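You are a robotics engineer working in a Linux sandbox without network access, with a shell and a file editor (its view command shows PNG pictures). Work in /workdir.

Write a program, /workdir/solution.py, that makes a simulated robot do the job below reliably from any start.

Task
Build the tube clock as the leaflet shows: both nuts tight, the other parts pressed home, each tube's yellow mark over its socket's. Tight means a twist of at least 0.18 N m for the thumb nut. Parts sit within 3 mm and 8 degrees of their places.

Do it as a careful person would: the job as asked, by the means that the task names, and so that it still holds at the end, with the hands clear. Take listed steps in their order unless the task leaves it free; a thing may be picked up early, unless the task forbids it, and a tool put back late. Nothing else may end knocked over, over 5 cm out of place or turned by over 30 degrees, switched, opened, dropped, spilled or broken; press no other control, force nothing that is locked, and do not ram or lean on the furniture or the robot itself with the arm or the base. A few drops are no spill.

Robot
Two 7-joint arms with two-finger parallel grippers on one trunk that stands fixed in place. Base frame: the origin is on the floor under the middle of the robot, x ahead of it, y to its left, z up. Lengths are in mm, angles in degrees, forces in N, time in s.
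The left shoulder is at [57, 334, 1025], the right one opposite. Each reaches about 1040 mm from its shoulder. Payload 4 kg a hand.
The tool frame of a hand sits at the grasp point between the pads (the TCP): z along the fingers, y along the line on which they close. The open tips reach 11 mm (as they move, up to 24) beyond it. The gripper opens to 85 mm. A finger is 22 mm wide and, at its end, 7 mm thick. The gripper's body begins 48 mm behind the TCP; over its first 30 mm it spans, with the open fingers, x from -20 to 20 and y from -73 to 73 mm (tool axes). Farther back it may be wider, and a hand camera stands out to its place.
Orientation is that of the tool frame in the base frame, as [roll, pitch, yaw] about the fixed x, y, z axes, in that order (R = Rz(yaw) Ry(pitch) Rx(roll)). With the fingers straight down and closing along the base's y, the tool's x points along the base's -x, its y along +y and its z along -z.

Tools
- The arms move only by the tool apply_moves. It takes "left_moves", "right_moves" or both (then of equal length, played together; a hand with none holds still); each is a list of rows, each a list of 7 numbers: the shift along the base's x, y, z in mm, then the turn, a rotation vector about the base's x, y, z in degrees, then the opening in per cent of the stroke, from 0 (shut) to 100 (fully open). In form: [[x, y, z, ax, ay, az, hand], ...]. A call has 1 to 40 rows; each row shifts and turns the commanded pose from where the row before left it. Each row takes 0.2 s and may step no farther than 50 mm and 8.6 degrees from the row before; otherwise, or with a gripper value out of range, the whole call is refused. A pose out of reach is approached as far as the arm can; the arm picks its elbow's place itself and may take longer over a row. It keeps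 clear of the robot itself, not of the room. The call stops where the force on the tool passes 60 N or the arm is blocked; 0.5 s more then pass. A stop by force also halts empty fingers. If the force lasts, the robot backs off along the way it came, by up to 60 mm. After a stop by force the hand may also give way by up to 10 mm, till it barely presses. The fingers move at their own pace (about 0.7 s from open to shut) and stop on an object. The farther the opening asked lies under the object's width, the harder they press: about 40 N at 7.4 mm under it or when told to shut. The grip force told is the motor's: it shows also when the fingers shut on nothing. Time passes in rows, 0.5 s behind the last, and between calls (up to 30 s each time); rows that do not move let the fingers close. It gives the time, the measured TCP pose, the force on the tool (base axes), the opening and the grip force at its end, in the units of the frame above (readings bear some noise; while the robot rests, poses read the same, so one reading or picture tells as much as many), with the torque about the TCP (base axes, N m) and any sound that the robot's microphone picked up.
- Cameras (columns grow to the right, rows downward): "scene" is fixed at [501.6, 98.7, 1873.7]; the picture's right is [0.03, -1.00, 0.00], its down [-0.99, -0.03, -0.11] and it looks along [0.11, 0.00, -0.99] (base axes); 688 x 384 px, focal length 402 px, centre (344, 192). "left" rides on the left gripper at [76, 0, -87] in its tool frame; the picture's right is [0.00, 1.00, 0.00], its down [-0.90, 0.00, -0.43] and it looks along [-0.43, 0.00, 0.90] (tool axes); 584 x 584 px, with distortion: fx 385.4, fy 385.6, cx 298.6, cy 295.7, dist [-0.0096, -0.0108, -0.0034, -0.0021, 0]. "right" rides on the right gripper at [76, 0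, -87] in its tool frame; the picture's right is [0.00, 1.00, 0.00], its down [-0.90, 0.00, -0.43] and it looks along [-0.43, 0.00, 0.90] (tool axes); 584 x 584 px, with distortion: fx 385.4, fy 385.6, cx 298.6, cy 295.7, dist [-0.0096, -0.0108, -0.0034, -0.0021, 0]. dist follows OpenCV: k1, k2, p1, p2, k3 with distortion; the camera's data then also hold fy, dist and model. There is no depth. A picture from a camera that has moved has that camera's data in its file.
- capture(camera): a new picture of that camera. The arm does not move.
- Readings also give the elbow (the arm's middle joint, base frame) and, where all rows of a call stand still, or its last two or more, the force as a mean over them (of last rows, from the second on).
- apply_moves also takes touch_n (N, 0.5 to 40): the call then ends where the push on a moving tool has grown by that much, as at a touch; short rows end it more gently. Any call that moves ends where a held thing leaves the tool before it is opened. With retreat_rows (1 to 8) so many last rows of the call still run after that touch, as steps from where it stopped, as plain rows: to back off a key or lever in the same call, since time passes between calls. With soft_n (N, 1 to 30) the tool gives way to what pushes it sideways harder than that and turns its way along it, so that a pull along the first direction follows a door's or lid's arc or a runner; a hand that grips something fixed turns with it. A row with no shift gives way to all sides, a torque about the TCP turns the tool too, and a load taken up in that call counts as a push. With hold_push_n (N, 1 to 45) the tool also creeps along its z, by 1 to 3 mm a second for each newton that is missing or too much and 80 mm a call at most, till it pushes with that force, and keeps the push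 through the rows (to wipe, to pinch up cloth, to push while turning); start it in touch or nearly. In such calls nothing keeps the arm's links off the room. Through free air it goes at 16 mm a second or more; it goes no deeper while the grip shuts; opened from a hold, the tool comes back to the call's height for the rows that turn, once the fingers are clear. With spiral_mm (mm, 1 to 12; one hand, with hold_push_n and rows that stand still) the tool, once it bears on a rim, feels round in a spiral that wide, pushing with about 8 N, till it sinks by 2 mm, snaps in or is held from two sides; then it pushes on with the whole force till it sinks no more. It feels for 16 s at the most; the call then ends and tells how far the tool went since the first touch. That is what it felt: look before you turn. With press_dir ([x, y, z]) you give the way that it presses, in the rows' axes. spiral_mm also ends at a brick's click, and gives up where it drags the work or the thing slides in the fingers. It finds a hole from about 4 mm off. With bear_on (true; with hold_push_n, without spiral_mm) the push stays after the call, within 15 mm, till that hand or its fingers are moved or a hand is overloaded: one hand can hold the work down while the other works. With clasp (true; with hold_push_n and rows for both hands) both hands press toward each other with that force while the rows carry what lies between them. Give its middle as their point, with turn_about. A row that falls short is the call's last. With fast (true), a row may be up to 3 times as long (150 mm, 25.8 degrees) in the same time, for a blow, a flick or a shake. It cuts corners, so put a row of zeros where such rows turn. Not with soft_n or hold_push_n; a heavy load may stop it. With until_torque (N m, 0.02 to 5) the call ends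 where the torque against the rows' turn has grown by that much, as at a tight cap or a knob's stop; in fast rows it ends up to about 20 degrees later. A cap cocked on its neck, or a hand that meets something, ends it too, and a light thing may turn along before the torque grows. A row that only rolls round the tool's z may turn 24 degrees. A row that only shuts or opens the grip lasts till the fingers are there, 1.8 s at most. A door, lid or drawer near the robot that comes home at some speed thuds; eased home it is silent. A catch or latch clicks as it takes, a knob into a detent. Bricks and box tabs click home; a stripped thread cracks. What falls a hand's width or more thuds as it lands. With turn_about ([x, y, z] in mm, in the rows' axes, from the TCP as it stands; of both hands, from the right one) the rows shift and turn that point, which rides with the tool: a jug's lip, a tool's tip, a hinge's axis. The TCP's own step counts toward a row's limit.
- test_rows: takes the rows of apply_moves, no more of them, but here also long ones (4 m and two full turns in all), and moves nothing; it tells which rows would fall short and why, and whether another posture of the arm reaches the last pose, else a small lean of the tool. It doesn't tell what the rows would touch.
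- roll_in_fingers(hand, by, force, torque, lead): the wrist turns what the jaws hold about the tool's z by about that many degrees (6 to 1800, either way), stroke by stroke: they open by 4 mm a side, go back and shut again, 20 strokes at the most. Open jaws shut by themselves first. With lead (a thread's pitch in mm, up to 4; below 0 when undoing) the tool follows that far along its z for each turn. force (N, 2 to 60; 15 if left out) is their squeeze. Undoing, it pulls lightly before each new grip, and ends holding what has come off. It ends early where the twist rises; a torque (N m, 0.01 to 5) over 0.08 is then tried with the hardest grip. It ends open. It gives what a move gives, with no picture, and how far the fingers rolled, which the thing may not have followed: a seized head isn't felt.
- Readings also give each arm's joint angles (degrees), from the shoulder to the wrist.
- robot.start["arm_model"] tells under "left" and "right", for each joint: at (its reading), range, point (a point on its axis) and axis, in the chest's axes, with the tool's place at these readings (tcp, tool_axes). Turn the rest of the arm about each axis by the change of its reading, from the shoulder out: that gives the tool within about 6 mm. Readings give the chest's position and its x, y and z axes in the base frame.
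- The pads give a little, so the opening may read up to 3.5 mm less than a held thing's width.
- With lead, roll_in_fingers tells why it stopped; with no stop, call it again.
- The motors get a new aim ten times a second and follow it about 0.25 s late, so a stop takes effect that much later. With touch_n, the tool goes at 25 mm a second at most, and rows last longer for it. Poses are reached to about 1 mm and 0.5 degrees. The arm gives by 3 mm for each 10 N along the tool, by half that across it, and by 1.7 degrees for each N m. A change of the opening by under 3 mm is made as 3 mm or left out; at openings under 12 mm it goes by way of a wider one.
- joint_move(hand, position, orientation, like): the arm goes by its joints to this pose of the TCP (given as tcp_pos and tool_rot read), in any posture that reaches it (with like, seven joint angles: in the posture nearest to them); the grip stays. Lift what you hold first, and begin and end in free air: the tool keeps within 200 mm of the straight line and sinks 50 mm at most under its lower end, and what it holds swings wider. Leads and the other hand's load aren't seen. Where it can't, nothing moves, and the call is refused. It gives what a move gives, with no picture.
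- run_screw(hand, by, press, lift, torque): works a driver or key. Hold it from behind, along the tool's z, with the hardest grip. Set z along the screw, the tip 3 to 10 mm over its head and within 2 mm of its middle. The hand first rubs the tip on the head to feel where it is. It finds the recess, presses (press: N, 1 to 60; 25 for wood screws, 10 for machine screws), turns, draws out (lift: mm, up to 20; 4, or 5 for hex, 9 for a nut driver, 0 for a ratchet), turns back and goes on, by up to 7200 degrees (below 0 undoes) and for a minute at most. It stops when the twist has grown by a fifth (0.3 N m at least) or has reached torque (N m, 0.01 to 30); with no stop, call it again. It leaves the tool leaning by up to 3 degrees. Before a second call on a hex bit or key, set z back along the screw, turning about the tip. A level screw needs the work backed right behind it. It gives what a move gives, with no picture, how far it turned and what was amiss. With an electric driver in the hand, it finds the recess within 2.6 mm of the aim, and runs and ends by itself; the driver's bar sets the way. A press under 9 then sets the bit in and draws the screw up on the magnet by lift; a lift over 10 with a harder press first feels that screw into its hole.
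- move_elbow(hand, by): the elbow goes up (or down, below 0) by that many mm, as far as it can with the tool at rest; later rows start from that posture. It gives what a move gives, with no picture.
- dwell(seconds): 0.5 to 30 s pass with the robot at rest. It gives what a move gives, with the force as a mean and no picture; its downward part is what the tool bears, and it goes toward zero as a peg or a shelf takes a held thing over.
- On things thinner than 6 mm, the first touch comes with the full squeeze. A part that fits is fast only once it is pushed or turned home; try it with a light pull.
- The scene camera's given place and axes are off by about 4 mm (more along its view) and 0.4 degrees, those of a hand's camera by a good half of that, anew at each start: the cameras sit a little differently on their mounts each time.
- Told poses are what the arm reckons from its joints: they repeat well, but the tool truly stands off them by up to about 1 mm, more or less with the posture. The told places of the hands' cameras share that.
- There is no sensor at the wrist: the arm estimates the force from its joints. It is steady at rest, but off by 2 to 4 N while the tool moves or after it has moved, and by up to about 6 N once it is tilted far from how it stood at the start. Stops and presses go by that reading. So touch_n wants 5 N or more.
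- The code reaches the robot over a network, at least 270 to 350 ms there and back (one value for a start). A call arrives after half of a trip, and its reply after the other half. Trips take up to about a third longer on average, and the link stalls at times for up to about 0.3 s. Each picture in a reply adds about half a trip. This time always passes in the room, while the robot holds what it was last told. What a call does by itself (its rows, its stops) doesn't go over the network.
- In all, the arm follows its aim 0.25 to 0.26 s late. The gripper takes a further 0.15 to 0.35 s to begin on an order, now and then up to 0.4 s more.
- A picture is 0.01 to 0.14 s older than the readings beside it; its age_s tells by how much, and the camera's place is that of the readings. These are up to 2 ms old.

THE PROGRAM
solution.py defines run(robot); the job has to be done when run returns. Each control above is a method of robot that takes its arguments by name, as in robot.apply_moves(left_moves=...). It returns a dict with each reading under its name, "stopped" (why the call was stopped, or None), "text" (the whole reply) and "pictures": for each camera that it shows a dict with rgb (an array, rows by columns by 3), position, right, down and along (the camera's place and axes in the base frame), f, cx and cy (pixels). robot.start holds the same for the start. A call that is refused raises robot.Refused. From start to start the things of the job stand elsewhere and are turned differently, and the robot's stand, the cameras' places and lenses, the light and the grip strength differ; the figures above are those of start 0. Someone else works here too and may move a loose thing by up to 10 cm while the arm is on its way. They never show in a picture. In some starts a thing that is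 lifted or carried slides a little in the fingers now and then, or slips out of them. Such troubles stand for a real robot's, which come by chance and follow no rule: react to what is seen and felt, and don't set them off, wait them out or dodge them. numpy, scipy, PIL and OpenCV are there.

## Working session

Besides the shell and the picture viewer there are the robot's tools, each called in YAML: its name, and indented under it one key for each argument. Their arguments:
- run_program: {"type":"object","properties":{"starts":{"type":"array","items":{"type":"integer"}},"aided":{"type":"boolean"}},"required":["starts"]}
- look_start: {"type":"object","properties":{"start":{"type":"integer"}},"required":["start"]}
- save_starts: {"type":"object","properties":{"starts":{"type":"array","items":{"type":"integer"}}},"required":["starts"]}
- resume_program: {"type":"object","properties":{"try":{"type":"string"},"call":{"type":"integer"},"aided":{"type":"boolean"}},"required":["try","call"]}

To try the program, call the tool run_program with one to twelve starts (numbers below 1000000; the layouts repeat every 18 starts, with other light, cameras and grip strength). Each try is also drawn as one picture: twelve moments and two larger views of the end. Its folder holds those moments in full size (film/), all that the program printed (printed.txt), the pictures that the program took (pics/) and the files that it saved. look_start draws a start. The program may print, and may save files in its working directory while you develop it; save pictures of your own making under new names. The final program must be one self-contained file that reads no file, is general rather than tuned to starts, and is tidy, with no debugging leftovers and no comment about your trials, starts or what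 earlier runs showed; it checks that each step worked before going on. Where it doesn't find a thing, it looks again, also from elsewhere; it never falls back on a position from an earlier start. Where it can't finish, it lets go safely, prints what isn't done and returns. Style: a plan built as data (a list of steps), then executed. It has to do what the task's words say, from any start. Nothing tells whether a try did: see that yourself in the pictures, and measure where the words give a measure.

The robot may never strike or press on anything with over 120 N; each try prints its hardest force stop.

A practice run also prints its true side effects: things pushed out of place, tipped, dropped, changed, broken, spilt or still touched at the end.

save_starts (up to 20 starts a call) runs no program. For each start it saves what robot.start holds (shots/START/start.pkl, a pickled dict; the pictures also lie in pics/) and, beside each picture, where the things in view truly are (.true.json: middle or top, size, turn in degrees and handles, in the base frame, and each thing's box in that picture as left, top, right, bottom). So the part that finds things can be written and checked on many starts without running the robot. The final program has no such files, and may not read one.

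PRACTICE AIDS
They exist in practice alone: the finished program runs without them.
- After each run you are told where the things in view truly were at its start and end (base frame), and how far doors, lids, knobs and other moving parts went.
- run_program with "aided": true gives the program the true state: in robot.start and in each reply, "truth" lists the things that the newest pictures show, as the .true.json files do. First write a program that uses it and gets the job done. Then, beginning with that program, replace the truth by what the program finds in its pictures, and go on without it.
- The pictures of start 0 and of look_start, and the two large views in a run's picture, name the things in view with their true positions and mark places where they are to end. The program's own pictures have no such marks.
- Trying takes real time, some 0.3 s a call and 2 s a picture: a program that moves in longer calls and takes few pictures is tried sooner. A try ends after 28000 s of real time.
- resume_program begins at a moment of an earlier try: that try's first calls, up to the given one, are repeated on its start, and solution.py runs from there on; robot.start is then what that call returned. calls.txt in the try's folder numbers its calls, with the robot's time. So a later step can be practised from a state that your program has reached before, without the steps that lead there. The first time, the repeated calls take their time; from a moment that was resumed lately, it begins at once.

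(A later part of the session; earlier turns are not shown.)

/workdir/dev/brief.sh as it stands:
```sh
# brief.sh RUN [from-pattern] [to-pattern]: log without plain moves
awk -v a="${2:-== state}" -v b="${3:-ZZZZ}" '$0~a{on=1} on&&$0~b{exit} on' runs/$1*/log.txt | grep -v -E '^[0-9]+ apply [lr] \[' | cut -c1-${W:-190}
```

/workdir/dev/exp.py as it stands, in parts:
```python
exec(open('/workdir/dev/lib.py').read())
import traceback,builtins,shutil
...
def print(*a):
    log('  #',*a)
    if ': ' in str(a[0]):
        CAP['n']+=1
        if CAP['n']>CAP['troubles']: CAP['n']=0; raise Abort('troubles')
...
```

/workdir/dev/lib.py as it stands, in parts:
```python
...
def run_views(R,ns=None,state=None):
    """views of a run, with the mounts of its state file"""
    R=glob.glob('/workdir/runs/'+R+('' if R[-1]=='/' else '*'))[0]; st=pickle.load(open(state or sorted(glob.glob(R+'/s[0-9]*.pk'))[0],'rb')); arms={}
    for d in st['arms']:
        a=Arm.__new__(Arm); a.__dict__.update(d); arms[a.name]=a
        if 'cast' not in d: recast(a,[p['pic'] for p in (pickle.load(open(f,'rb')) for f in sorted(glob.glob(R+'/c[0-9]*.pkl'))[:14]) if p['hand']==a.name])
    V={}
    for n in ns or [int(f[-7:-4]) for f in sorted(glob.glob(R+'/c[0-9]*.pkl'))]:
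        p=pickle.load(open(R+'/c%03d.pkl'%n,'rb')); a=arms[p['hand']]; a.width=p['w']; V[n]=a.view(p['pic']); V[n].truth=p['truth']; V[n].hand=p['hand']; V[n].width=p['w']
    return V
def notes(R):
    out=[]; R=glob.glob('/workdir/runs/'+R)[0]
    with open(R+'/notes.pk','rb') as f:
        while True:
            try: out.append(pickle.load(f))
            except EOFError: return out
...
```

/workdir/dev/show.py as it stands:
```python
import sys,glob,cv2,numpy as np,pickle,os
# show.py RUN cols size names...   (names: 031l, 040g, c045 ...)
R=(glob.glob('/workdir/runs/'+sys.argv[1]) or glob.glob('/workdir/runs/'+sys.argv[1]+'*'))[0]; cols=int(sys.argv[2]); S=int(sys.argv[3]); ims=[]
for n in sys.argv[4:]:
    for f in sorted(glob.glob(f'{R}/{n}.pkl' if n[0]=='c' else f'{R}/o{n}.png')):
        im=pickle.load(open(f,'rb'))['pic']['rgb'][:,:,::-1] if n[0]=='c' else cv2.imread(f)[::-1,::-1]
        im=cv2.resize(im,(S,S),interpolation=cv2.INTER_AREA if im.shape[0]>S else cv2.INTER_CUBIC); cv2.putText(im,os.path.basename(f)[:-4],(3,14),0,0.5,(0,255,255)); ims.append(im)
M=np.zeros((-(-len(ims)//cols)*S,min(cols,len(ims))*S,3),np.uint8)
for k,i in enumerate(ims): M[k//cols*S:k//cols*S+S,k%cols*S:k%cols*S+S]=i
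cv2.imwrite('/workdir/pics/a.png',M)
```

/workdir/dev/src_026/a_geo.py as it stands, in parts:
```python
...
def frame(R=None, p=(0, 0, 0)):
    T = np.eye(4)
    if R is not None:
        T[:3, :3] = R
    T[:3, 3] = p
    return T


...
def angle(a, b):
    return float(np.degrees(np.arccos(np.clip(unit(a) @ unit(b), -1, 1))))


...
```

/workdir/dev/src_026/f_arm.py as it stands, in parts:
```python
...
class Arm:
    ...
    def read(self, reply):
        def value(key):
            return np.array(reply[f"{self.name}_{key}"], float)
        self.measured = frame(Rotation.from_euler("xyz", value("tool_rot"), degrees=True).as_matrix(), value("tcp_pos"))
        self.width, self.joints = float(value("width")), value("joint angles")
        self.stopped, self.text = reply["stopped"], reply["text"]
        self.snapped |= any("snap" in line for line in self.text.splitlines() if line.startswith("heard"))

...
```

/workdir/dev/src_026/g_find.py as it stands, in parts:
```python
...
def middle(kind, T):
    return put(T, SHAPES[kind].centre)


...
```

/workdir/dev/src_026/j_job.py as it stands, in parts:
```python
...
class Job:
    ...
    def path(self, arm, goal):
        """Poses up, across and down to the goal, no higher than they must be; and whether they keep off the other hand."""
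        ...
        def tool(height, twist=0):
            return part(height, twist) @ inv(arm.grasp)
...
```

View /workdir/pics/b.png

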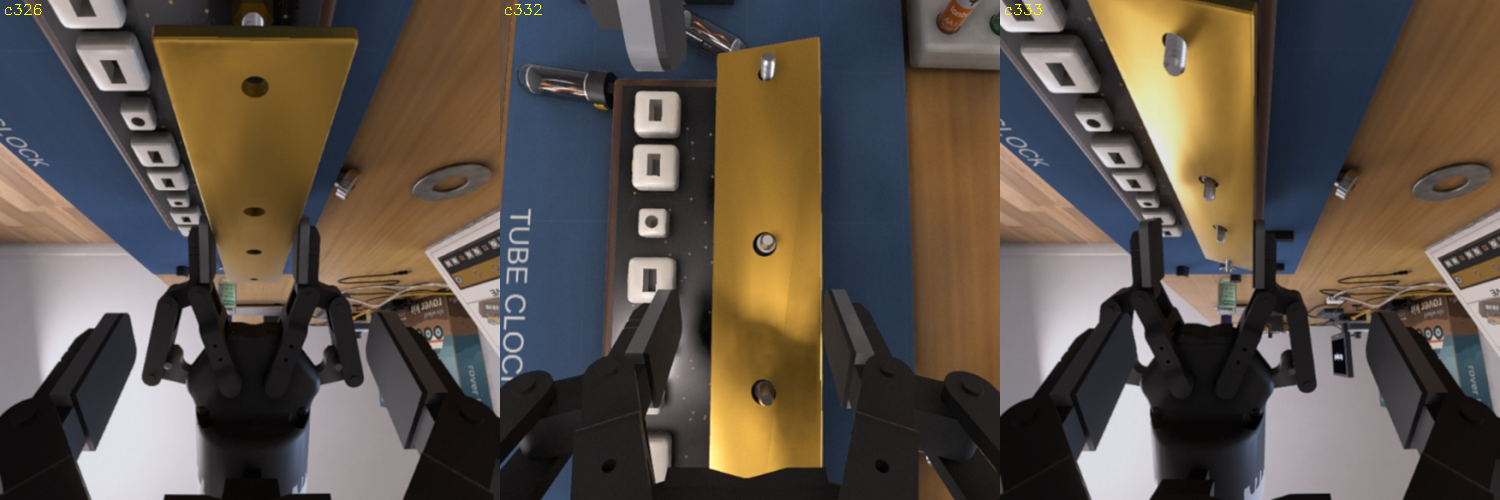

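```bash
cd /workdir; awk '/== state [0-9]+ cover/{on=1} /== state [0-9]+ thumb/{on=0} on' runs/026_start23/log.txt | tail -12 | cut -c1-170; echo; bash dev/brief.sh 026_start23 '== state [0-9]+ thumb nut 1' 'Traceback' | grep -v 'pick inf' | head -64
```

```text
  grasp [272, 273] [-0.1  0.  -0.3 -0.4  0.1 -0.2] 0.9 err [0.3 0.1 0.4] tilt 0/0 1s
274 apply r touch_n=7 [739.8, 44.3, 832.8] F [-0.4, 0.4, -0.8] M [0.34, -0.3, 0.22] w 48.1 43 J [-54, 25, 25, 72, 66] t 593
    > stopped in row 25 (right hand): TOUCH
  # touch [ 0.9  0.3 -0.2  0.2  0.1 -0.1]
275 apply r hold_push_n=8 press_dir=[0, 0, -1] [739.8, 44.3, 832.8] F [-2.8, -0.9, 5.4] M [0.28, -0.22, 0.19] w 48.1 43 J [-54, 25, 25, 72, 66] t 595
276 apply r [716.9, 41.2, 832.8] F [8.6, 0.6, 3.8] w 48.1 42 J [-53, 40, 25, 63, 62] t 599
277 apply r [716.9, 41.2, 832.8] F [-0.6, 1.1, 0.7] w 55.3 0 J [-53, 40, 25, 63, 62] t 601
278 apply r [709.5, 43.9, 851.6] F [0.1, 0.5, -2.4] w 55.3 0 J [-53, 39, 24, 66, 61] t 604
  base 279 [ 0.8  1.5  0.  -0.7] 0.88 [690.8  48.2 762.1] []
  watch 280 [-0.9  0.5  0.3  0.1  0.1  0.1]
  # confirm [ 0.4 -0.4  0.2 -0.2  0.3  0.1] 0.88 [np.float64(0.83), np.float64(0.77)]  True
281 apply l [420.6, 478.0, 1060.2] F [0.3, 1.1, -0.3] w 85.1 0 J [-47, 90, 13, 79, 9] t 610

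== state 281 thumb nut 1 real 1934
  pick 4.5 right tilt 5 w 25.6 gape 16.0 flaw 0.0 0s
  pick 4.5 right tilt 4 w 25.6 gape 16.0 flaw 0.0 0s
  locate 283 nut 8 [ -3.1   3.1   0.2  11.1  -4.5 150.2] 1.16 err [-1.2  1.2  0.8] tilt 0/12 0s
  pick 4.7 right tilt 5 w 25.6 gape 16.0 flaw 0.0 0s
  locate 285 nut 8 [ 0.5  0.2 -1.6 -0.8 -1.5 -8. ] 0.72 err [-1.   1.4 -0.8] tilt 0/11 1s
  pick 4.7 right tilt 3 w 25.6 gape 16.0 flaw 0.0 0s
287 apply r touch_n=8 [559.4, -274.0, 787.1] F [1.4, -0.4, -0.8] M [0.15, 0.14, 0.17] w 41.2 0 J [-7, 92, 4, 44, -69] t 625
  grasp [290] [ 2.7  0.  -1.2  0.  12.1  0. ] 0.88 err [-0.8  0.7  0.6] tilt 0/1 0s
  move lay down
  pick 4.5 right tilt 0 w 25.6 gape 16.0 flaw 0.0 0s
  pick 4.5 right tilt 0 w 25.6 gape 16.0 flaw 0.0 0s
  pick 4.5 right tilt 0 w 25.6 gape 16.0 flaw 0.0 0s
  pick 4.5 right tilt 0 w 25.6 gape 16.0 flaw 0.0 0s
  pick 4.5 right tilt 0 w 25.6 gape 16.0 flaw 0.0 0s
  pick 4.5 right tilt 0 w 25.6 gape 16.0 flaw 0.0 0s
  pick 4.5 right tilt 0 w 25.6 gape 16.0 flaw 0.0 0s
  pick 4.5 right tilt 0 w 25.6 gape 16.0 flaw 0.0 0s
  grasp [292] [ 0.1 -0.   0.   0.   0.   0. ] 0.75 err [-0.5  0.  -0.3] tilt 1/0 0s
294 apply r touch_n=5 [671.0, -140.8, 787.4] F [0.8, 0.3, 0.9] M [0.09, -0.06, 0.29] w 25.3 44 J [-5, 58, 0, 64, -84] t 640
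    > stopped in row 7 (right hand): TOUCH
  pick 4.5 right tilt 5 w 25.6 gape 16.0 flaw 0.0 0s
  pick 4.5 right tilt 0 w 25.6 gape 16.0 flaw 0.0 0s
  locate 298 nut 8 [ 0.9 -0.5 -0.1  0.   0.  -5.8] 1.07 err [-0.1 -0.5  0.5] tilt 0/0 0s
  pick 4.6 right tilt 0 w 25.6 gape 16.0 flaw 0.0 0s
  locate 300 nut 8 [-0.3  0.2  0.1 -0.   0.  -9.9] 0.81 err [-0.4 -0.2  0.6] tilt 0/0 1s
  pick 4.6 right tilt 0 w 25.6 gape 16.0 flaw 0.0 0s
302 apply r touch_n=8 [671.9, -140.6, 789.2] F [-0.1, 0.5, -1.6] M [0.09, -0.14, 0.24] w 42.0 0 J [3, 58, -3, 63, -106] t 655
  grasp [305] [-0.1 -0.1 -0.  -0.   0.1 -0. ] 0.71 err [-0.2 -0.1  0.1] tilt 1/0 0s
  move lay down
  pick 4.5 right tilt 0 w 25.6 gape 16.0 flaw 0.0 0s
  pick 4.5 right tilt 0 w 25.6 gape 16.0 flaw 0.0 0s
  pick 4.5 right tilt 0 w 25.6 gape 16.0 flaw 0.0 0s
  pick 4.5 right tilt 0 w 25.6 gape 16.0 flaw 0.0 0s
  pick 4.5 right tilt 0 w 25.6 gape 16.0 flaw 0.0 0s
  pick 4.5 right tilt 0 w 25.6 gape 16.0 flaw 0.0 0s
  pick 4.5 right tilt 0 w 25.6 gape 16.0 flaw 0.0 0s
  pick 4.5 right tilt 0 w 25.6 gape 16.0 flaw 0.0 0s
  grasp [307] [ 0.  -0.   0.1 -0.   0.1  0. ] 0.66 err [-0.4  0.2  0.5] tilt 1/0 0s
309 apply r touch_n=5 [670.5, -140.1, 789.5] F [1.0, -0.1, 0.3] M [-0.03, 0.01, 0.35] w 25.6 44 J [-1, 58, 2, 63, -93] t 668
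    > stopped in row 7 (right hand): TOUCH
  pick 4.5 right tilt 5 w 25.6 gape 16.0 flaw 0.0 0s
  pick 4.5 right tilt 0 w 25.6 gape 16.0 flaw 0.0 0s
  locate 313 nut 8 [ 0.6 -0.2 -0.   0.  -0.  -3. ] 1.05 err [ 0.6 -0.2  0.5] tilt 0/0 0s
  pick 4.6 right tilt 0 w 25.6 gape 16.0 flaw 0.0 0s
  locate 315 nut 8 [-0.1  0.1  0.1 -0.   0.  -2.9] 0.9 err [ 0.5 -0.   0.6] tilt 0/0 1s
  pick 4.6 right tilt 0 w 25.6 gape 16.0 flaw 0.0 0s
317 apply r touch_n=8 [670.7, -140.0, 788.7] F [1.2, 0.9, -1.8] M [-0.07, -0.02, 0.22] w 41.6 0 J [4, 58, -4, 63, -111] t 683
  grasp [320] [0.1 0.1 0.1 0.1 0.1 0. ] 0.79 err [-1.   0.4  0.4] tilt 1/0 0s
  move lay down
  pick 4.5 right tilt 0 w 25.6 gape 16.0 flaw 0.0 0s
  pick 4.5 right tilt 0 w 25.6 gape 16.0 flaw 0.0 0s
  pick 4.5 right tilt 0 w 25.6 gape 16.0 flaw 0.0 0s
  pick 4.5 right tilt 0 w 25.6 gape 16.0 flaw 0.0 0s
  pick 4.5 right tilt 0 w 25.6 gape 16.0 flaw 0.0 0s
  pick 4.5 right tilt 0 w 25.6 gape 16.0 flaw 0.0 0s
  pick 4.5 right tilt 0 w 25.6 gape 16.0 flaw 0.0 0s
  pick 4.5 right tilt 0 w 25.6 gape 16.0 flaw 0.0 0s
  grasp [322] [ 0.   0.   0.   0.   0.1 -0. ] 0.7 err [-0.6  0.2 -0. ] tilt 1/0 0s
324 apply r touch_n=5 [670.9, -139.6, 789.0] F [-0.5, -0.8, 0.6] M [0.1, -0.42, 0.08] w 26.0 44 J [-2, 58, 2, 63, -93] t 697
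    > stopped in row 7 (right hand): TOUCH
  pick 4.5 right tilt 5 w 25.6 gape 16.0 flaw 0.0 0s
  pick 4.5 right tilt 0 w 25.6 gape 16.0 flaw 0.0 0s
  locate 328 nut 8 [ 1.2  0.3 -0.1  0.   0.   1.4] 1.06 err [ 0.2 -0.7  0.5] tilt 0/0 0s
```

View /workdir/pics/a.png

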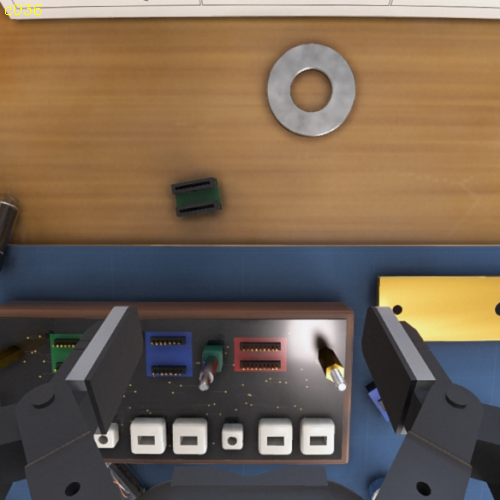

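```bash
cd /workdir; for s in 13 18 27 8; do awk '/== state [0-9]+ cover/{on=1} /== state [0-9]+ thumb/{on=0} on' runs/026_start$s/log.txt | grep -E '^[0-9]+ ' | tail -5 | head -4 | cut -c1-170; echo; done; grep -n "commanded" runs/026_start23/log.txt | head -3; python3 - <<'E'
import pickle
for s in (3,10,23,8,11,13):
    st=pickle.load(open(f'/workdir/runs/026_start{s}/start.pkl','rb')); print(s,st['chest position'],st['arm_model']['right']['range'])
E
```

```text
163 apply r touch_n=7 [688.3, 45.8, 836.4] F [-0.1, -0.4, 5.9] M [-0.39, 0.07, 0.24] w 47.9 40 J [-18, 34, 4, 72, 62] t 369
164 apply r hold_push_n=8 press_dir=[0, 0, -1] [688.4, 45.8, 836.4] F [-0.7, -0.8, 7.0] M [-0.36, 0.08, 0.22] w 47.9 41 J [-18, 35, 4, 72, 62] t 371
165 apply r [688.3, 45.7, 836.3] F [1.7, 0.9, -0.2] w 55.1 0 J [-18, 34, 4, 72, 62] t 373
166 apply r [688.5, 45.8, 855.4] F [0.6, 0.3, -0.2] w 55.1 0 J [-18, 33, 3, 75, 62] t 375

181 apply r touch_n=7 [688.7, 45.4, 836.5] F [0.2, -1.1, -0.8] M [0.44, 0.01, 0.26] w 48.0 25 J [-21, 35, 7, 72, 61] t 460
182 apply r hold_push_n=8 press_dir=[0, 0, -1] [688.8, 45.6, 836.5] F [-2.1, -2.1, 6.4] M [0.16, 0.09, 0.23] w 48.0 25 J [-21, 35, 7, 71, 61] t 461
183 apply r [688.8, 45.6, 836.5] F [0.6, -0.4, -1.0] w 55.6 0 J [-21, 35, 7, 72, 61] t 464
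184 apply r [688.4, 45.2, 855.3] F [1.2, -0.9, -0.5] w 55.6 0 J [-21, 34, 7, 74, 61] t 466

179 apply r touch_n=7 [689.7, 98.0, 834.4] F [0.0, -3.2, 1.6] M [0.19, 0.1, 0.0] w 48.0 35 J [8, 24, -30, 78, -110] t 397
180 apply r hold_push_n=8 press_dir=[0, 0, -1] [689.7, 98.0, 834.4] F [-1.7, -5.1, 6.2] M [0.17, 0.09, 0.02] w 48.0 36 J [8, 25, -30, 77, -110] t 399
181 apply r [689.8, 98.0, 834.4] F [0.2, -2.1, 1.6] w 55.2 0 J [8, 24, -30, 78, -110] t 402
182 apply r [688.3, 97.9, 853.7] F [1.3, -0.7, 0.9] w 55.2 0 J [8, 23, -30, 80, -112] t 404

146 apply r touch_n=7 [688.8, 47.8, 836.2] F [-2.4, 0.5, 5.0] M [0.1, 0.0, 0.07] w 48.0 28 J [-20, 40, 8, 67, 60] t 330
147 apply r hold_push_n=8 press_dir=[0, 0, -1] [688.9, 47.8, 836.2] F [-2.9, 0.1, 6.9] M [-0.15, 0.02, 0.11] w 48.0 28 J [-20, 39, 8, 67, 60] t 331
148 apply r [688.9, 47.8, 836.1] F [-1.1, 1.0, -0.7] w 55.2 0 J [-21, 40, 8, 67, 60] t 334
149 apply r [688.4, 47.9, 855.3] F [-1.4, 1.1, -0.1] w 55.2 0 J [-20, 38, 8, 70, 60] t 336

735:    > stopped in row 4 (right hand): the held thing left the tool; the commanded pose is now the measured one
1124:    > stopped in row 1 (right hand): the held thing left the tool; the commanded pose is now the measured one
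1170:<run_path>.Trouble: the right arm was stopped on its way: stopped in row 1 (right hand): the held thing left the tool; the commanded pose is now the measured one
3 [0.0, -0.1, 1024.6] [[-175.0, 175.0], [-126.0, 126.0], [-175.0, 175.0], [2.0, 145.0], [-175.0, 175.0], [-117.0, 117.0], [-175.0, 175.0]]
10 [-0.0, 0.1, 1024.9] [[-175.0, 175.0], [-126.0, 126.0], [-175.0, 175.0], [2.0, 145.0], [-175.0, 175.0], [-117.0, 117.0], [-175.0, 175.0]]
23 [-0.0, 0.0, 1025.0] [[-175.0, 175.0], [-126.0, 126.0], [-175.0, 175.0], [2.0, 145.0], [-175.0, 175.0], [-117.0, 117.0], [-175.0, 175.0]]
8 [-0.1, -0.1, 1024.9] [[-175.0, 175.0], [-126.0, 126.0], [-175.0, 175.0], [2.0, 145.0], [-175.0, 175.0], [-117.0, 117.0], [-175.0, 175.0]]
11 [-0.1, -0.1, 1024.8] [[-175.0, 175.0], [-126.0, 126.0], [-175.0, 175.0], [2.0, 145.0], [-175.0, 175.0], [-117.0, 117.0], [-175.0, 175.0]]
13 [0.0, -0.1, 1024.9] [[-175.0, 175.0], [-126.0, 126.0], [-175.0, 175.0], [2.0, 145.0], [-175.0, 175.0], [-117.0, 117.0], [-175.0, 175.0]]
```

```bash
cd /workdir; bash dev/brief.sh 026_start8 '== state [0-9]+ thumb nut 2' 'Traceback' | grep -v 'pick inf' | head -20; bash dev/brief.sh 026_start11 '== state [0-9]+ driver' '== state [0-9]+ timer' | grep -v -E 'pick inf|^  base|^  watch' | head -50
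```

```text
== state 211 thumb nut 2 real 2057
  pick 13.7 right tilt 17 w 25.6 gape 16.0 flaw 0.0 0s
  locate 214 nut 8 [ 1.3 -0.7 -2.2  8.4  4.6  2.7] 0.84 err [ 1.1  0.7 -2.3] tilt 55/62 0s
  pick 14.6 right tilt 13 w 25.6 gape 16.0 flaw 0.0 0s
  locate 216 nut 8 [  0.3   0.6   1.8 -23.4  -6.5 -14.6] 0.89 err [1.  1.2 0.1] tilt 55/57 1s
  pick 13.4 right tilt 18 w 25.6 gape 10.0 flaw 0.0 0s
218 apply r touch_n=8 [768.7, 11.2, 782.6] F [-1.1, -0.5, 2.1] M [-0.01, -0.03, 0.33] w 36.0 0 J [-24, 36, 35, 60, 141] t 674
  grasp [221] [ 0.4 -0.   0.2 -0.  -0.1  0. ] 0.5 err [1.5 0.4 0.1] tilt 55/56 0s
  # thumb nut 2: there is no way to seat the nut from this hold
  # thumb nut 2: there is no way to seat the nut from this hold
  # thumb nut 2: there is no way to seat the nut from this hold
  # thumb nut 2: there is no way to seat the nut from this hold
```

```bash
cd /workdir; grep -n '== state' runs/026_start11/log.txt | head -6; awk '/== state [0-9]+ driver/{on=1} /== state [0-9]+ timer/{on=0} on' runs/026_start11/log.txt | grep -v -E 'pick inf|^  base|^  watch|^[0-9]+ apply [lr] \[' | cut -c1-150 | head -50; echo ....;  awk '/== state [0-9]+ power/{on=1} /Traceback/{on=0} on' runs/026_start11/log.txt | grep -v -E 'pick inf|^  base|^  watch|^[0-9]+ apply [lr] \[' | cut -c1-150 | uniq | head -60
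```

```text
18:== state 31 survey real 854
115:== state 90 timer module real 1205
186:== state 134 power module real 1403
328:== state 218 cover plate real 1771
366:== state 244 thumb nut 1 real 1870
418:== state 273 thumb nut 2 real 2368
....
== state 134 power module real 1403
  pick 5.9 right tilt 30 w 32 gape 16.0 flaw 0.3 0s
  locate 137 power 8 [-0.1 -0.6 -0.2 -0.   0.3 -0.2] 1.04 err [-0.7  0.3  0.3] tilt 90/90 yaw 152.0/153 0s
  pick 5.9 right tilt 30 w 32 gape 16.0 flaw 0.3 0s
  locate 139 power 8 [-0.  -0.   0.  -0.1  0.1 -0. ] 0.96 err [-0.7  0.3  0.4] tilt 90/90 yaw 152.0/152 0s
  pick 5.9 right tilt 30 w 32 gape 16.0 flaw 0.3 0s
141 apply r touch_n=8 [548.1, -334.4, 775.1] F [-0.8, 0.3, 0.7] M [-0.05, -0.25, 0.39] w 48.3 0 J [9, 78, 17, 67, 41] t 357
  grasp [144] [-0.3 -0.  -0.1  0.   0.  -0. ] 0.65 err [-0.9  0.2  0.3] tilt 90/90 yaw 152.0/153 1s
  move pass
  grasp [148, 149] [-0.4 -0.1  0.6  0.1  0.1  0.3] 0.68 err [0.2 0.6 0.5] tilt 65/65 yaw 0.0/-0 1s
151 apply l touch_n=8 [573.1, -38.3, 875.6] F [2.8, -2.2, -1.7] M [-0.03, 0.14, -0.29] w 36.5 0 J [-34, 69, -38, 63, -8] t 383
  grasp [155, 156] [-0.5  0.1 -0.5  0.3  0.4 -0.2] 0.55 err [0.1 1.1 1.1] tilt 65/65 yaw 0.0/0 1s
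  move seat
  post True az 90 dip 33 far 310
  grasp [161, 162] [ 0.4 -0.3  1.3 -0.1  0.3  0.1] 0.41 err [ 0.5 -0.1  0.7] tilt 0/0 yaw -90.0/-90 1s
163 apply l touch_n=10 [639.0, 36.2, 836.6] F [-1.6, 0.3, -0.3] M [0.1, -0.26, 0.0] w 20.0 28 J [-22, 51, 20, 73, 53] t 413
  grasp [164, 165] [ 5.  -0.2  5.1 -0.2 23.2  0.1] 0.39 err [ 0.4 -0.8 -6.1] tilt 1/23 yaw -90.0/-90 1s
  # power module: the power has shifted in the fingers
  move seat
  post True az 90 dip 20 far 365
  grasp [170, 171] [ 2.4  0.4 -3.2 -0.1  1.3  0. ] 0.43 err [ 0.2 -1.7 -3.6] tilt 24/1 yaw -90.0/-90 1s
172 apply l touch_n=10 [639.2, 31.4, 839.7] F [0.8, -0.6, 0.5] M [0.05, 0.05, -0.08] w 20.0 28 J [-10, 18, 30, 102, 53] t 435
  grasp [173, 174] [ -8.1  -0.1  -1.1   0.1 -24.6   0.2] 0.42 err [0.4 1.1 0.3] tilt 25/25 yaw -90.0/-90 0s
  # power module: the power has shifted in the fingers
  move seat
  post True az 90 dip 32 far 308
  grasp [179, 180] [ 0.5 -0.1 -0.8 -0.1 -0.6  0. ] 0.42 err [0.8 0.6 0.6] tilt 1/1 yaw -90.0/-90 1s
181 apply l touch_n=10 [638.5, 36.8, 836.4] F [-0.6, -0.7, -0.9] M [0.13, -0.04, -0.08] w 20.0 28 J [-23, 53, 20, 71, 52] t 456
  grasp [182, 183] [ 0.3  0.  -0.3  0.   0.3  0.2] 0.36 err [0.1 0.  0.1] tilt 0/0 yaw -89.0/-90 1s
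184 apply l touch_n=10 [639.0, 36.8, 830.4] F [1.4, -1.7, 1.4] M [0.21, 0.31, -0.06] w 20.0 28 J [-22, 52, 21, 71, 53] t 460
  grasp [185, 186] [ 8.4 -0.   2.2 -0.1 28.3 -0.1] 0.37 err [ 0.8 -3.4 -3.4] tilt 1/28 yaw -90.0/-90 1s
  # power module: the power has shifted in the fingers
  move lay down
  pick 0.6 left tilt 0 w 20 gape 16.0 flaw 0.0 0s
  pick 0.0 left tilt 0 w 20 gape 16.0 flaw 0.0 0s
  pick 0.6 left tilt 0 w 20 gape 16.0 flaw 0.0 0s
  pick 0.0 left tilt 0 w 20 gape 16.0 flaw 0.0 0s
  grasp [190] [-0.2  0.1 -0.1  0.1  0.3 -0. ] 0.24 err [ 0.2  1.2 -3.2] tilt 28/1 yaw 60.0/60 0s
192 apply l touch_n=5 [529.4, -134.1, 792.6] F [0.9, -1.0, 0.6] M [0.21, -0.01, 0.01] w 20.0 28 J [-6, 59, -27, 61, -78] t 483
    > stopped in row 7 (left hand): TOUCH
  pick 0.0 left tilt 0 w 20 gape 16.0 flaw 0.0 0s
  locate 196 power 8 [-3.9 -7.1 -0.1 -0.   0.1  0.8] 1.0 err [ 0.1 -0.1 -0.2] tilt 0/0 yaw 61.0/61 0s
  pick 0.6 left tilt 0 w 20 gape 16.0 flaw 0.0 0s
  locate 198 power 8 [-0.1 -0.   0.2  0.  -0.  -0. ] 1.06 err [ 0.  -0.1  0. ] tilt 0/0 yaw 61.0/61 0s
  pick 0.6 left tilt 0 w 20 gape 16.0 flaw 0.0 0s
200 apply l touch_n=8 [521.5, -146.6, 787.2] F [1.1, 0.0, -0.3] M [0.21, 0.1, 0.03] w 36.5 0 J [9, 50, -9, 68, -103] t 500
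  grasp [203] [-0.6  0.  -0.4  0.1  0.1 -0.2] 0.52 err [ 0.2 -0.6 -0.2] tilt 0/0 yaw 61.0/61 0s
  move seat
  post True az 90 dip 32 far 308
  grasp [206, 207] [ 0.5 -0.1 -0.5 -0.1  0.8  0.1] 0.39 err [0.7 0.  0.4] tilt 0/0 yaw -90.0/-90 1s
208 apply l touch_n=10 [639.1, 37.1, 834.9] F [0.2, -0.4, 1.1] M [0.26, -0.02, 0.14] w 20.0 28 J [-20, 52, 18, 72, 54] t 521
  grasp [209, 210] [ 5.7  0.   4.8 -0.1 24.7  0.1] 0.41 err [ 0.6 -0.9 -5.6] tilt 0/25 yaw -90.0/-90 1s
  # power module: the power has shifted in the fingers
```

```bash
cd /workdir; python3 dev/show.py 026_start11 4 380 206g 207g 209g 210g c209 c210 044g 045g;  sed -n 19,114p runs/026_start11/log.txt | grep -E 'grasp|#' | cut -c1-150
```

```text
  grasp [40] [-0.3 -0.  -0.2  0.1  0.1 -0.1] 0.91 err [-0.5 -0.4 -0.6] tilt 1/0 yaw 175.0/175 2s
  grasp [43, 44] [ 0.4  0.1 -0.8  0.3  0.3  0.1] 0.73 err [ 0.4 -0.3 -0.2] tilt 1/1 yaw -90.0/-90 4s
  grasp [46, 47] [ -6.5   0.    3.    0.1 -21.3  -0.1] 0.75 err [ 0.3 -4.2 -4.4] tilt 0/21 yaw -90.0/-90 3s
  # driver module: the driver has shifted in the fingers
  grasp [52, 53] [-1.1 -0.5 -0.4  1.  -5.2  0.1] 0.71 err [ 0.4 -2.8 -5.4] tilt 21/5 yaw -90.0/-90 1s
  grasp [55, 56] [ 7.8  0.3 -2.8 -0.6 27.3  0.2] 0.76 err [ 0.4 -0.9 -0.2] tilt 26/27 yaw -90.0/-89 1s
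  # driver module: the driver has shifted in the fingers
  grasp [60] [ 0.  -0.1  0.1 -0.1  0.2  0.2] 0.45 err [ 0.1 -0.2  0.9] tilt 1/0 yaw 75.0/75 0s
  grasp [73] [-0.6  0.  -0.3  0.   0.3  0.3] 0.81 err [-0.1 -1.  -0.5] tilt 0/1 yaw 74.0/74 0s
  grasp [76, 77] [-0.1 -0.1 -0.1 -0.2 -0.3  0. ] 0.8 err [0.3 0.7 0.1] tilt 1/1 yaw -90.0/-90 1s
  grasp [79, 80] [ 0.2  0.  -0.3  0.   0.2 -0. ] 0.79 err [ 0.6 -0.2  0.9] tilt 0/0 yaw -90.0/-90 1s
  grasp [82, 83] [-0.3  0.1 -0.  -0.1 -1.1 -0.2] 0.79 err [ 0.7 -0.1  0.6] tilt 0/1 yaw -90.0/-90 1s
  # touch [-0.2 -0.2  2.6  0.3  0.1 -0.1]
  # pushed 0.9
  # confirm [ 0.1 -0.9  1.9  0.1  0.1  0.2] 0.73 [np.float64(0.63), np.float64(0.68)]  True
```

View /workdir/pics/a.png

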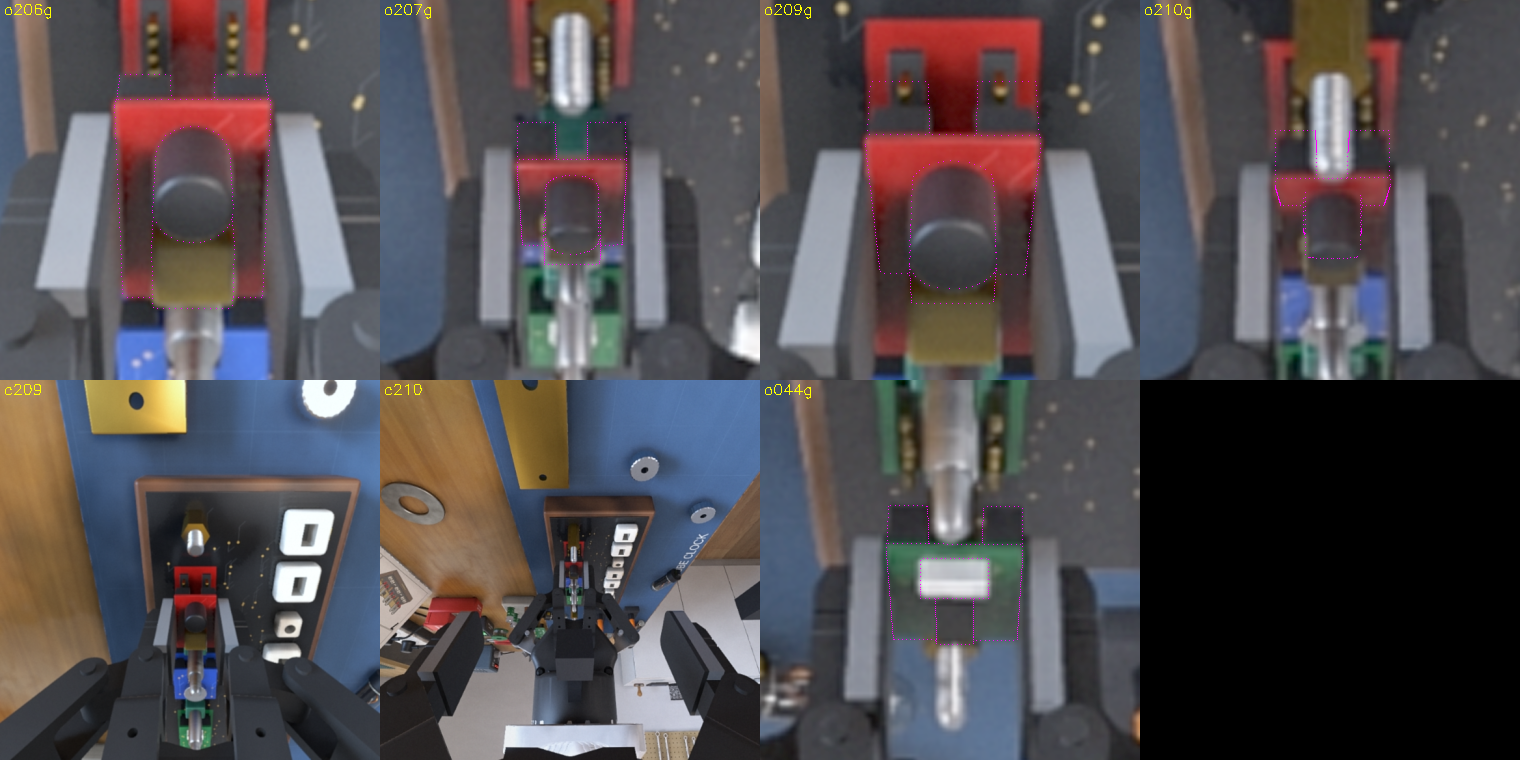

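```bash
cd /workdir; cat > dev/t_slide.py <<'E'
exec(open('/workdir/dev/lib.py').read())
# real slides: change of the true centre in the tool frame between looks
for R in sorted(glob.glob('/workdir/runs/0[12][0-9]_start*')):
    if not os.path.exists(R+'/notes.pk') or int(R.split('/')[-1][:3])<17: continue
    try: N=notes(os.path.basename(R))
    except Exception as e: continue
    last=None
    for nt in N:
        if nt[1]!='grasp': continue
        try:
            _,_,kind,g0,g1,vs=nt; n=vs[0][0]
        except Exception: continue
        p=pickle.load(open(R+'/c%03d.pkl'%n,'rb')); u,_,vt=np.linalg.svd(np.array([p['pic'][k] for k in('right','down','along')]).T); tool=frame(u@vt,p['pic']['position'])@inv(MOUNT)
        ts=[t for t in p['truth'] or [] if kind in t['name']]
        if not ts: continue
        t=min(ts,key=lambda t:np.linalg.norm(t['centre']-middle(kind,tool@g1))); c=put(inv(tool),t['centre'])
        if np.linalg.norm(c)>60: continue
        e0,e1=middle(kind,g0)-c,middle(kind,g1)-c; dt=angle((tool@g1)[:3,2],UP)-t['tilt']
        same=last and last[0]==kind and last[1]==p['hand'] and np.allclose(last[2],g0)
        slid=same and np.linalg.norm(c-last[3])>2.5; bad=np.linalg.norm(e1)>(4 if kind=='plate' else 3) or abs(dt)>7
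        if slid or bad: print(os.path.basename(R),n,kind,len(vs),'SLID %s'%(c-last[3]).round(1) if slid else '','BAD' if bad else 'ok','e0',e0.round(1),'e1',e1.round(1),'dtilt %.0f'%dt,'swing %.0f'%gap(g0,g1)[4])
        last=kind,p['hand'],g1,c
E
python3 dev/t_slide.py 2>&1 | cut -c1-150 | grep -v '^01[78]' | head -90
```

```text
026_start10 187 power 1  BAD e0 [ 1.2 -0.9 -2.8] e1 [ 1.1 -0.8 -2.8] dtilt -6 swing 0
026_start11 46 driver 2  BAD e0 [-0.9  0.2 -0. ] e1 [-4.7  0.2  3.8] dtilt 21 swing -21
026_start11 52 driver 2  BAD e0 [-4.5  0.7  3.5] e1 [-5.   0.3  3.5] dtilt -16 swing -5
026_start11 164 power 2  BAD e0 [ 0.2 -0.2  0.1] e1 [ 0.9 -0.4  6.1] dtilt 22 swing 23
026_start11 170 power 2  BAD e0 [ 0.9 -0.6  5.7] e1 [ 3.  -0.2  2.6] dtilt -23 swing 1
026_start11 185 power 2  BAD e0 [ 0.1 -0.8 -0.2] e1 [ 3.4 -0.8  3.4] dtilt 27 swing 28
026_start11 190 power 1  BAD e0 [ 2.8 -0.5  2.3] e1 [ 2.5 -0.4  2.2] dtilt -27 swing 0
026_start11 209 power 2  BAD e0 [-0.3 -0.6 -0.2] e1 [ 1.  -0.6  5.6] dtilt 25 swing 25
026_start11 213 power 1  BAD e0 [1.4 0.3 4.7] e1 [1.  0.4 4.4] dtilt -25 swing 0
026_start13 129 power 2 SLID [-1.9 -0.4  1.8] ok e0 [ 2.   0.2 -4.3] e1 [ 0.7  0.3 -0.9] dtilt 0 swing 0
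026_start13 489 tube 2  BAD e0 [ 0.6 -0.3 -1. ] e1 [-0.8  0.  -3.3] dtilt -0 swing -9
026_start13 516 tube 2 SLID [ 0.1 -0.6  2.8] ok e0 [ 0.1  0.2 -3.7] e1 [ 0.7  0.4 -1.3] dtilt -0 swing -2
026_start13 640 tube 2 SLID [0.5 1.  2.4] ok e0 [-2.2 -1.6 -1.4] e1 [-1.4 -1.1 -0.4] dtilt -1 swing -1
026_start15 286 nut 1  BAD e0 [0.8 0.9 0.5] e1 [-2.3  0.7  2.5] dtilt 2 swing -0
026_start15 288 nut 1  BAD e0 [-3.5 -0.4  3.3] e1 [-3.5 -0.3  3.4] dtilt -3 swing -0
026_start15 439 tube 2  BAD e0 [ 0.4  0.5 -0.1] e1 [ 1.   0.6 -3.1] dtilt -6 swing -5
026_start15 541 tube 2  BAD e0 [-1.5  0.1  0.2] e1 [-3.3  0.2 -0.2] dtilt -5 swing 5
026_start18 88 timer 1  BAD e0 [-0.2  0.4 -1.1] e1 [-0.4  0.2 -1.2] dtilt -13 swing 0
026_start18 406 tube 2 SLID [-1.1 -2.4  0.1] ok e0 [ 0.2  1.2 -0.4] e1 [0.1 1.  0.5] dtilt 1 swing 1
026_start18 558 tube 2 SLID [2.6 1.  0. ] BAD e0 [-1.9 -1.1 -0.1] e1 [ 0.8 -0.9 -3.8] dtilt 0 swing 0
026_start27 384 tube 2 SLID [-0.5 -2.4  1.2] ok e0 [-0.4  1.8 -1.5] e1 [-1.   1.8 -0.6] dtilt -2 swing 1
026_start27 556 tube 2 SLID [-1.2 -1.4 -2.1] ok e0 [-0.5  1.   1.4] e1 [0.3 1.2 0.3] dtilt -1 swing 2
026_start8 70 timer 2 SLID [-3.1 -1.3 -0.1] ok e0 [1.4 1.  0.6] e1 [1.5 0.9 0.4] dtilt 0 swing 0
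026_start8 195 nut 2 SLID [1.5 2.4 0.2] ok e0 [-1.4 -0.4  0.3] e1 [-0.8 -0.5 -0.6] dtilt 1 swing 2
```

```bash
cd /workdir; python3 dev/t_slide.py 2>&1 | cut -c1-150 | grep '^01[78]' | grep SLID | head -40; ls runs | sed 's/_.*//' | uniq -c | tail -12; grep -c 'left the tool' runs/0[12]*/log.txt | grep -v ':0'
```

```text
      1 015
      1 016
     12 017
      2 018
      3 019
      1 020
      1 021
      1 022
      1 023
      1 024
      3 025
     12 026
runs/013_start14/log.txt:1
runs/017_start2/log.txt:2
runs/025_start1/log.txt:1
runs/026_start23/log.txt:3
```

```bash
cd /workdir; grep -E '^  grasp' runs/026_start23/log.txt | awk '{print}' | cut -c1-130 | awk 'NR<=14'; grep -h -B3 -A3 'left the tool' runs/026_start23/log.txt | cut -c1-170 | head -40; python3 - <<'E'
import re,glob,numpy as np
# size of grasp corrections in slip-prone starts
for R in ['runs/017_start2','runs/025_start1','runs/026_start23']:
    out=[]
    for l in open('/workdir/'+R+'/log.txt'):
        m=re.match(r'  grasp (\S.*?) \[([-\d. ]+)\] ([\d.-]+) err \[([-\d. ]+)\](.*)',l)
        if m:
            g=np.array(m[2].split(),float); e=np.array(m[4].split(),float)
            if np.linalg.norm(g[:3])>3 or np.linalg.norm(g[3:])>5 or np.linalg.norm(e)>3: out.append(l.strip()[:125])
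    print(R); print('\n'.join(out[:14]))
E
```

```text
  grasp [41] [ 0.5 -0.   0.3 -0.1  0.   0.3] 0.75 err [0.7 0.  0.1] tilt 0/0 yaw 45.0/46 0s
  grasp [44, 45] [ 0.3  0.  -0.5  0.1  0.2 -0. ] 0.81 err [ 1.  -1.   0.5] tilt 0/0 yaw -90.0/-90 2s
  grasp [47, 48] [ 0.1  0.  -0.1  0.1  0.1  0.1] 0.86 err [ 0.6 -0.3  0.5] tilt 0/0 yaw -90.0/-90 1s
  grasp [50, 51] [ 0.   0.  -0.1 -0.  -0.1 -0. ] 0.86 err [ 0.5 -1.1  0.3] tilt 1/0 yaw -90.0/-90 1s
  grasp [68] [ 0.3 -0.1  0.3 -0.1  0.4  0.1] 0.66 err [-0.9 -0.5  0.5] tilt 0/1 yaw -106.0/-106 0s
  grasp [70] [-0.   0.  -0.   0.   0.2 -0. ] 0.64 err [-0.4  0.   0.9] tilt 0/0 yaw -60.0/-60 1s
  grasp [84] [ 0.1 -0.  -0.   0.1 -0.1 -0.2] 0.52 err [ 0.2  0.6 -0.8] tilt 0/0 yaw -60.0/-60 0s
  grasp [87, 88] [ 0.5 -0.2 -0.9 -0.1 -0.2 -0.1] 0.66 err [0.8 0.3 0.3] tilt 0/0 yaw -90.0/-90 1s
  grasp [90, 91] [ 0.1  0.1  0.1 -0.1  0.6  0.1] 0.67 err [ 1.2 -0.2  0.1] tilt 0/1 yaw -90.0/-90 1s
  grasp [93, 94] [ 0.6 -0.1 -0.4  0.3  1.9 -0.1] 0.69 err [ 1.1 -0.6 -0.2] tilt 0/2 yaw -90.0/-90 1s
  grasp [96, 97] [-0.3  0.2  0.2  0.2 -0.8 -0.2] 0.68 err [1.  0.2 0.3] tilt 3/1 yaw -90.0/-90 1s
  grasp [114] [ 0.4 -0.   0.4 -0.  -0.2 -0.1] 0.88 err [ 0.1 -1.   1.9] tilt 115/114 yaw 24.0/25 0s
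  grasp [118, 119] [-0.8  0.6  0.5  0.1 -2.5  0.3] 0.86 err [-0.5 -0.9 -0.1] tilt 64/65 yaw 180.0/180 1s
  grasp [125, 126] [ 0.7 -0.1 -0.3  1.3  0.5  0.4] 0.44 err [-0.5  0.5 -0.1] tilt 64/64 yaw 180.0/-180 1s
440 apply r touch_n=8 [671.2, -140.9, 789.2] F [-0.7, 2.0, -1.3] M [-0.15, -0.32, 0.29] w 41.2 0 J [6, 58, -6, 63, -121] t 910
441 apply r [671.3, -140.9, 789.6] F [-0.8, 2.0, -0.8] w 25.3 44 J [6, 58, -6, 63, -121] t 912
442 apply r [671.1, -140.7, 819.8] F [1.0, -2.0, -0.5] w 0.0 24 J [6, 57, -6, 67, -121] t 913
    > stopped in row 4 (right hand): the held thing left the tool; the commanded pose is now the measured one
  # thumb nut 1: the nut isn't in the right hand as it should be
443 apply l [420.5, 478.3, 1080.4] F [-0.1, 1.1, -0.4] w 85.1 0 J [-47, 87, 12, 82, 10] t 915
444 apply r [670.8, -140.9, 829.7] F [1.2, 1.2, -1.4] w 0.0 24 J [7, 56, -6, 68, -121] t 916
--
<run_path>.Abort: troubles

629 apply r [670.1, -140.3, 804.3] F [0.0, 1.3, -0.6] w 0.0 35 J [-15, 58, 14, 65, 5] t 1281
    > stopped in row 1 (right hand): the held thing left the tool; the commanded pose is now the measured one
Traceback (most recent call last):
  File "/workdir/dev/src/j_job.py", line 496, in carry_out
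    return self.install(step)
--
    ~~~~~~~~~~~^^^^^^^^^^^^^^^^
  File "/workdir/dev/src/j_job.py", line 48, in travel
    raise Trouble(f"the {arm.name} arm was stopped on its way: {arm.stopped}")
<run_path>.Trouble: the right arm was stopped on its way: stopped in row 1 (right hand): the held thing left the tool; the commanded pose is now the measured one

630 apply r [420.5, -479.4, 1060.5] F [0.2, -0.6, -0.3] w 0.0 35 J [-7, 91, 1, 78, 21] t 1286
== end ["thumb nut 1 Abort('troubles')", "FINISH Trouble('the right arm was stopped on its way: stopped in row 1 (right"] real 3083
runs/017_start2
grasp 113 [ 0.9 -0.   0.7 -0.   9.1  0. ] 0.91 err [-2.5  0.  -1.3] tilt 0/1
grasp 244 [ 1.  -0.1 -3.2  1.8  3.8  0.5] 0.4 err [-1.   0.2  0.4] tilt 70/70
grasp 371 [-0.  -0.1 -0.1 -0.1 -0.  -0.6] 0.56 err [-2.5 -0.1  2.1] tilt 1/0
grasp 378 [ 0.  -0.  -0.1 -0.1  0.1 -0.6] 0.56 err [-2.1 -0.2  2.3] tilt 1/0
grasp 385 [ 0.   0.  -0.1 -1.2  0.  -4.5] 0.56 err [-1.7  0.3  2.6] tilt 1/0
grasp 387 [ 0.   0.  -0.  -0.6  0.  -1.7] 0.58 err [-2.5  0.4  1.7] tilt 1/0
runs/025_start1
grasp [57, 58] [ 0.8 -0.7 -1.2  0.7 -0.6  5.2] 0.71 err [0.5 0.6 0.1] tilt 1/1 yaw -94.0/-95 1s
grasp [107, 108] [-0.3  0.1 -0.4 -0.4 -1.  -9. ] 0.46 err [ 1.5  0.1 -0.8] tilt 47/48 yaw 70.0/71 1s
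grasp [148, 149] [ 1.   0.1 -0.1  1.5  2.3  5.2] 0.58 err [0.2 1.3 0.2] tilt 33/30 yaw 88.0/93 1s
grasp [154, 155] [ 0.2 -0.6 -1.4  2.3 -1.2  5.8] 0.62 err [ 1.1 -0.5  0. ] tilt 2/1 yaw -94.0/-96 1s
runs/026_start23
grasp [290] [ 2.7  0.  -1.2  0.  12.1  0. ] 0.88 err [-0.8  0.7  0.6] tilt 0/1 0s
```

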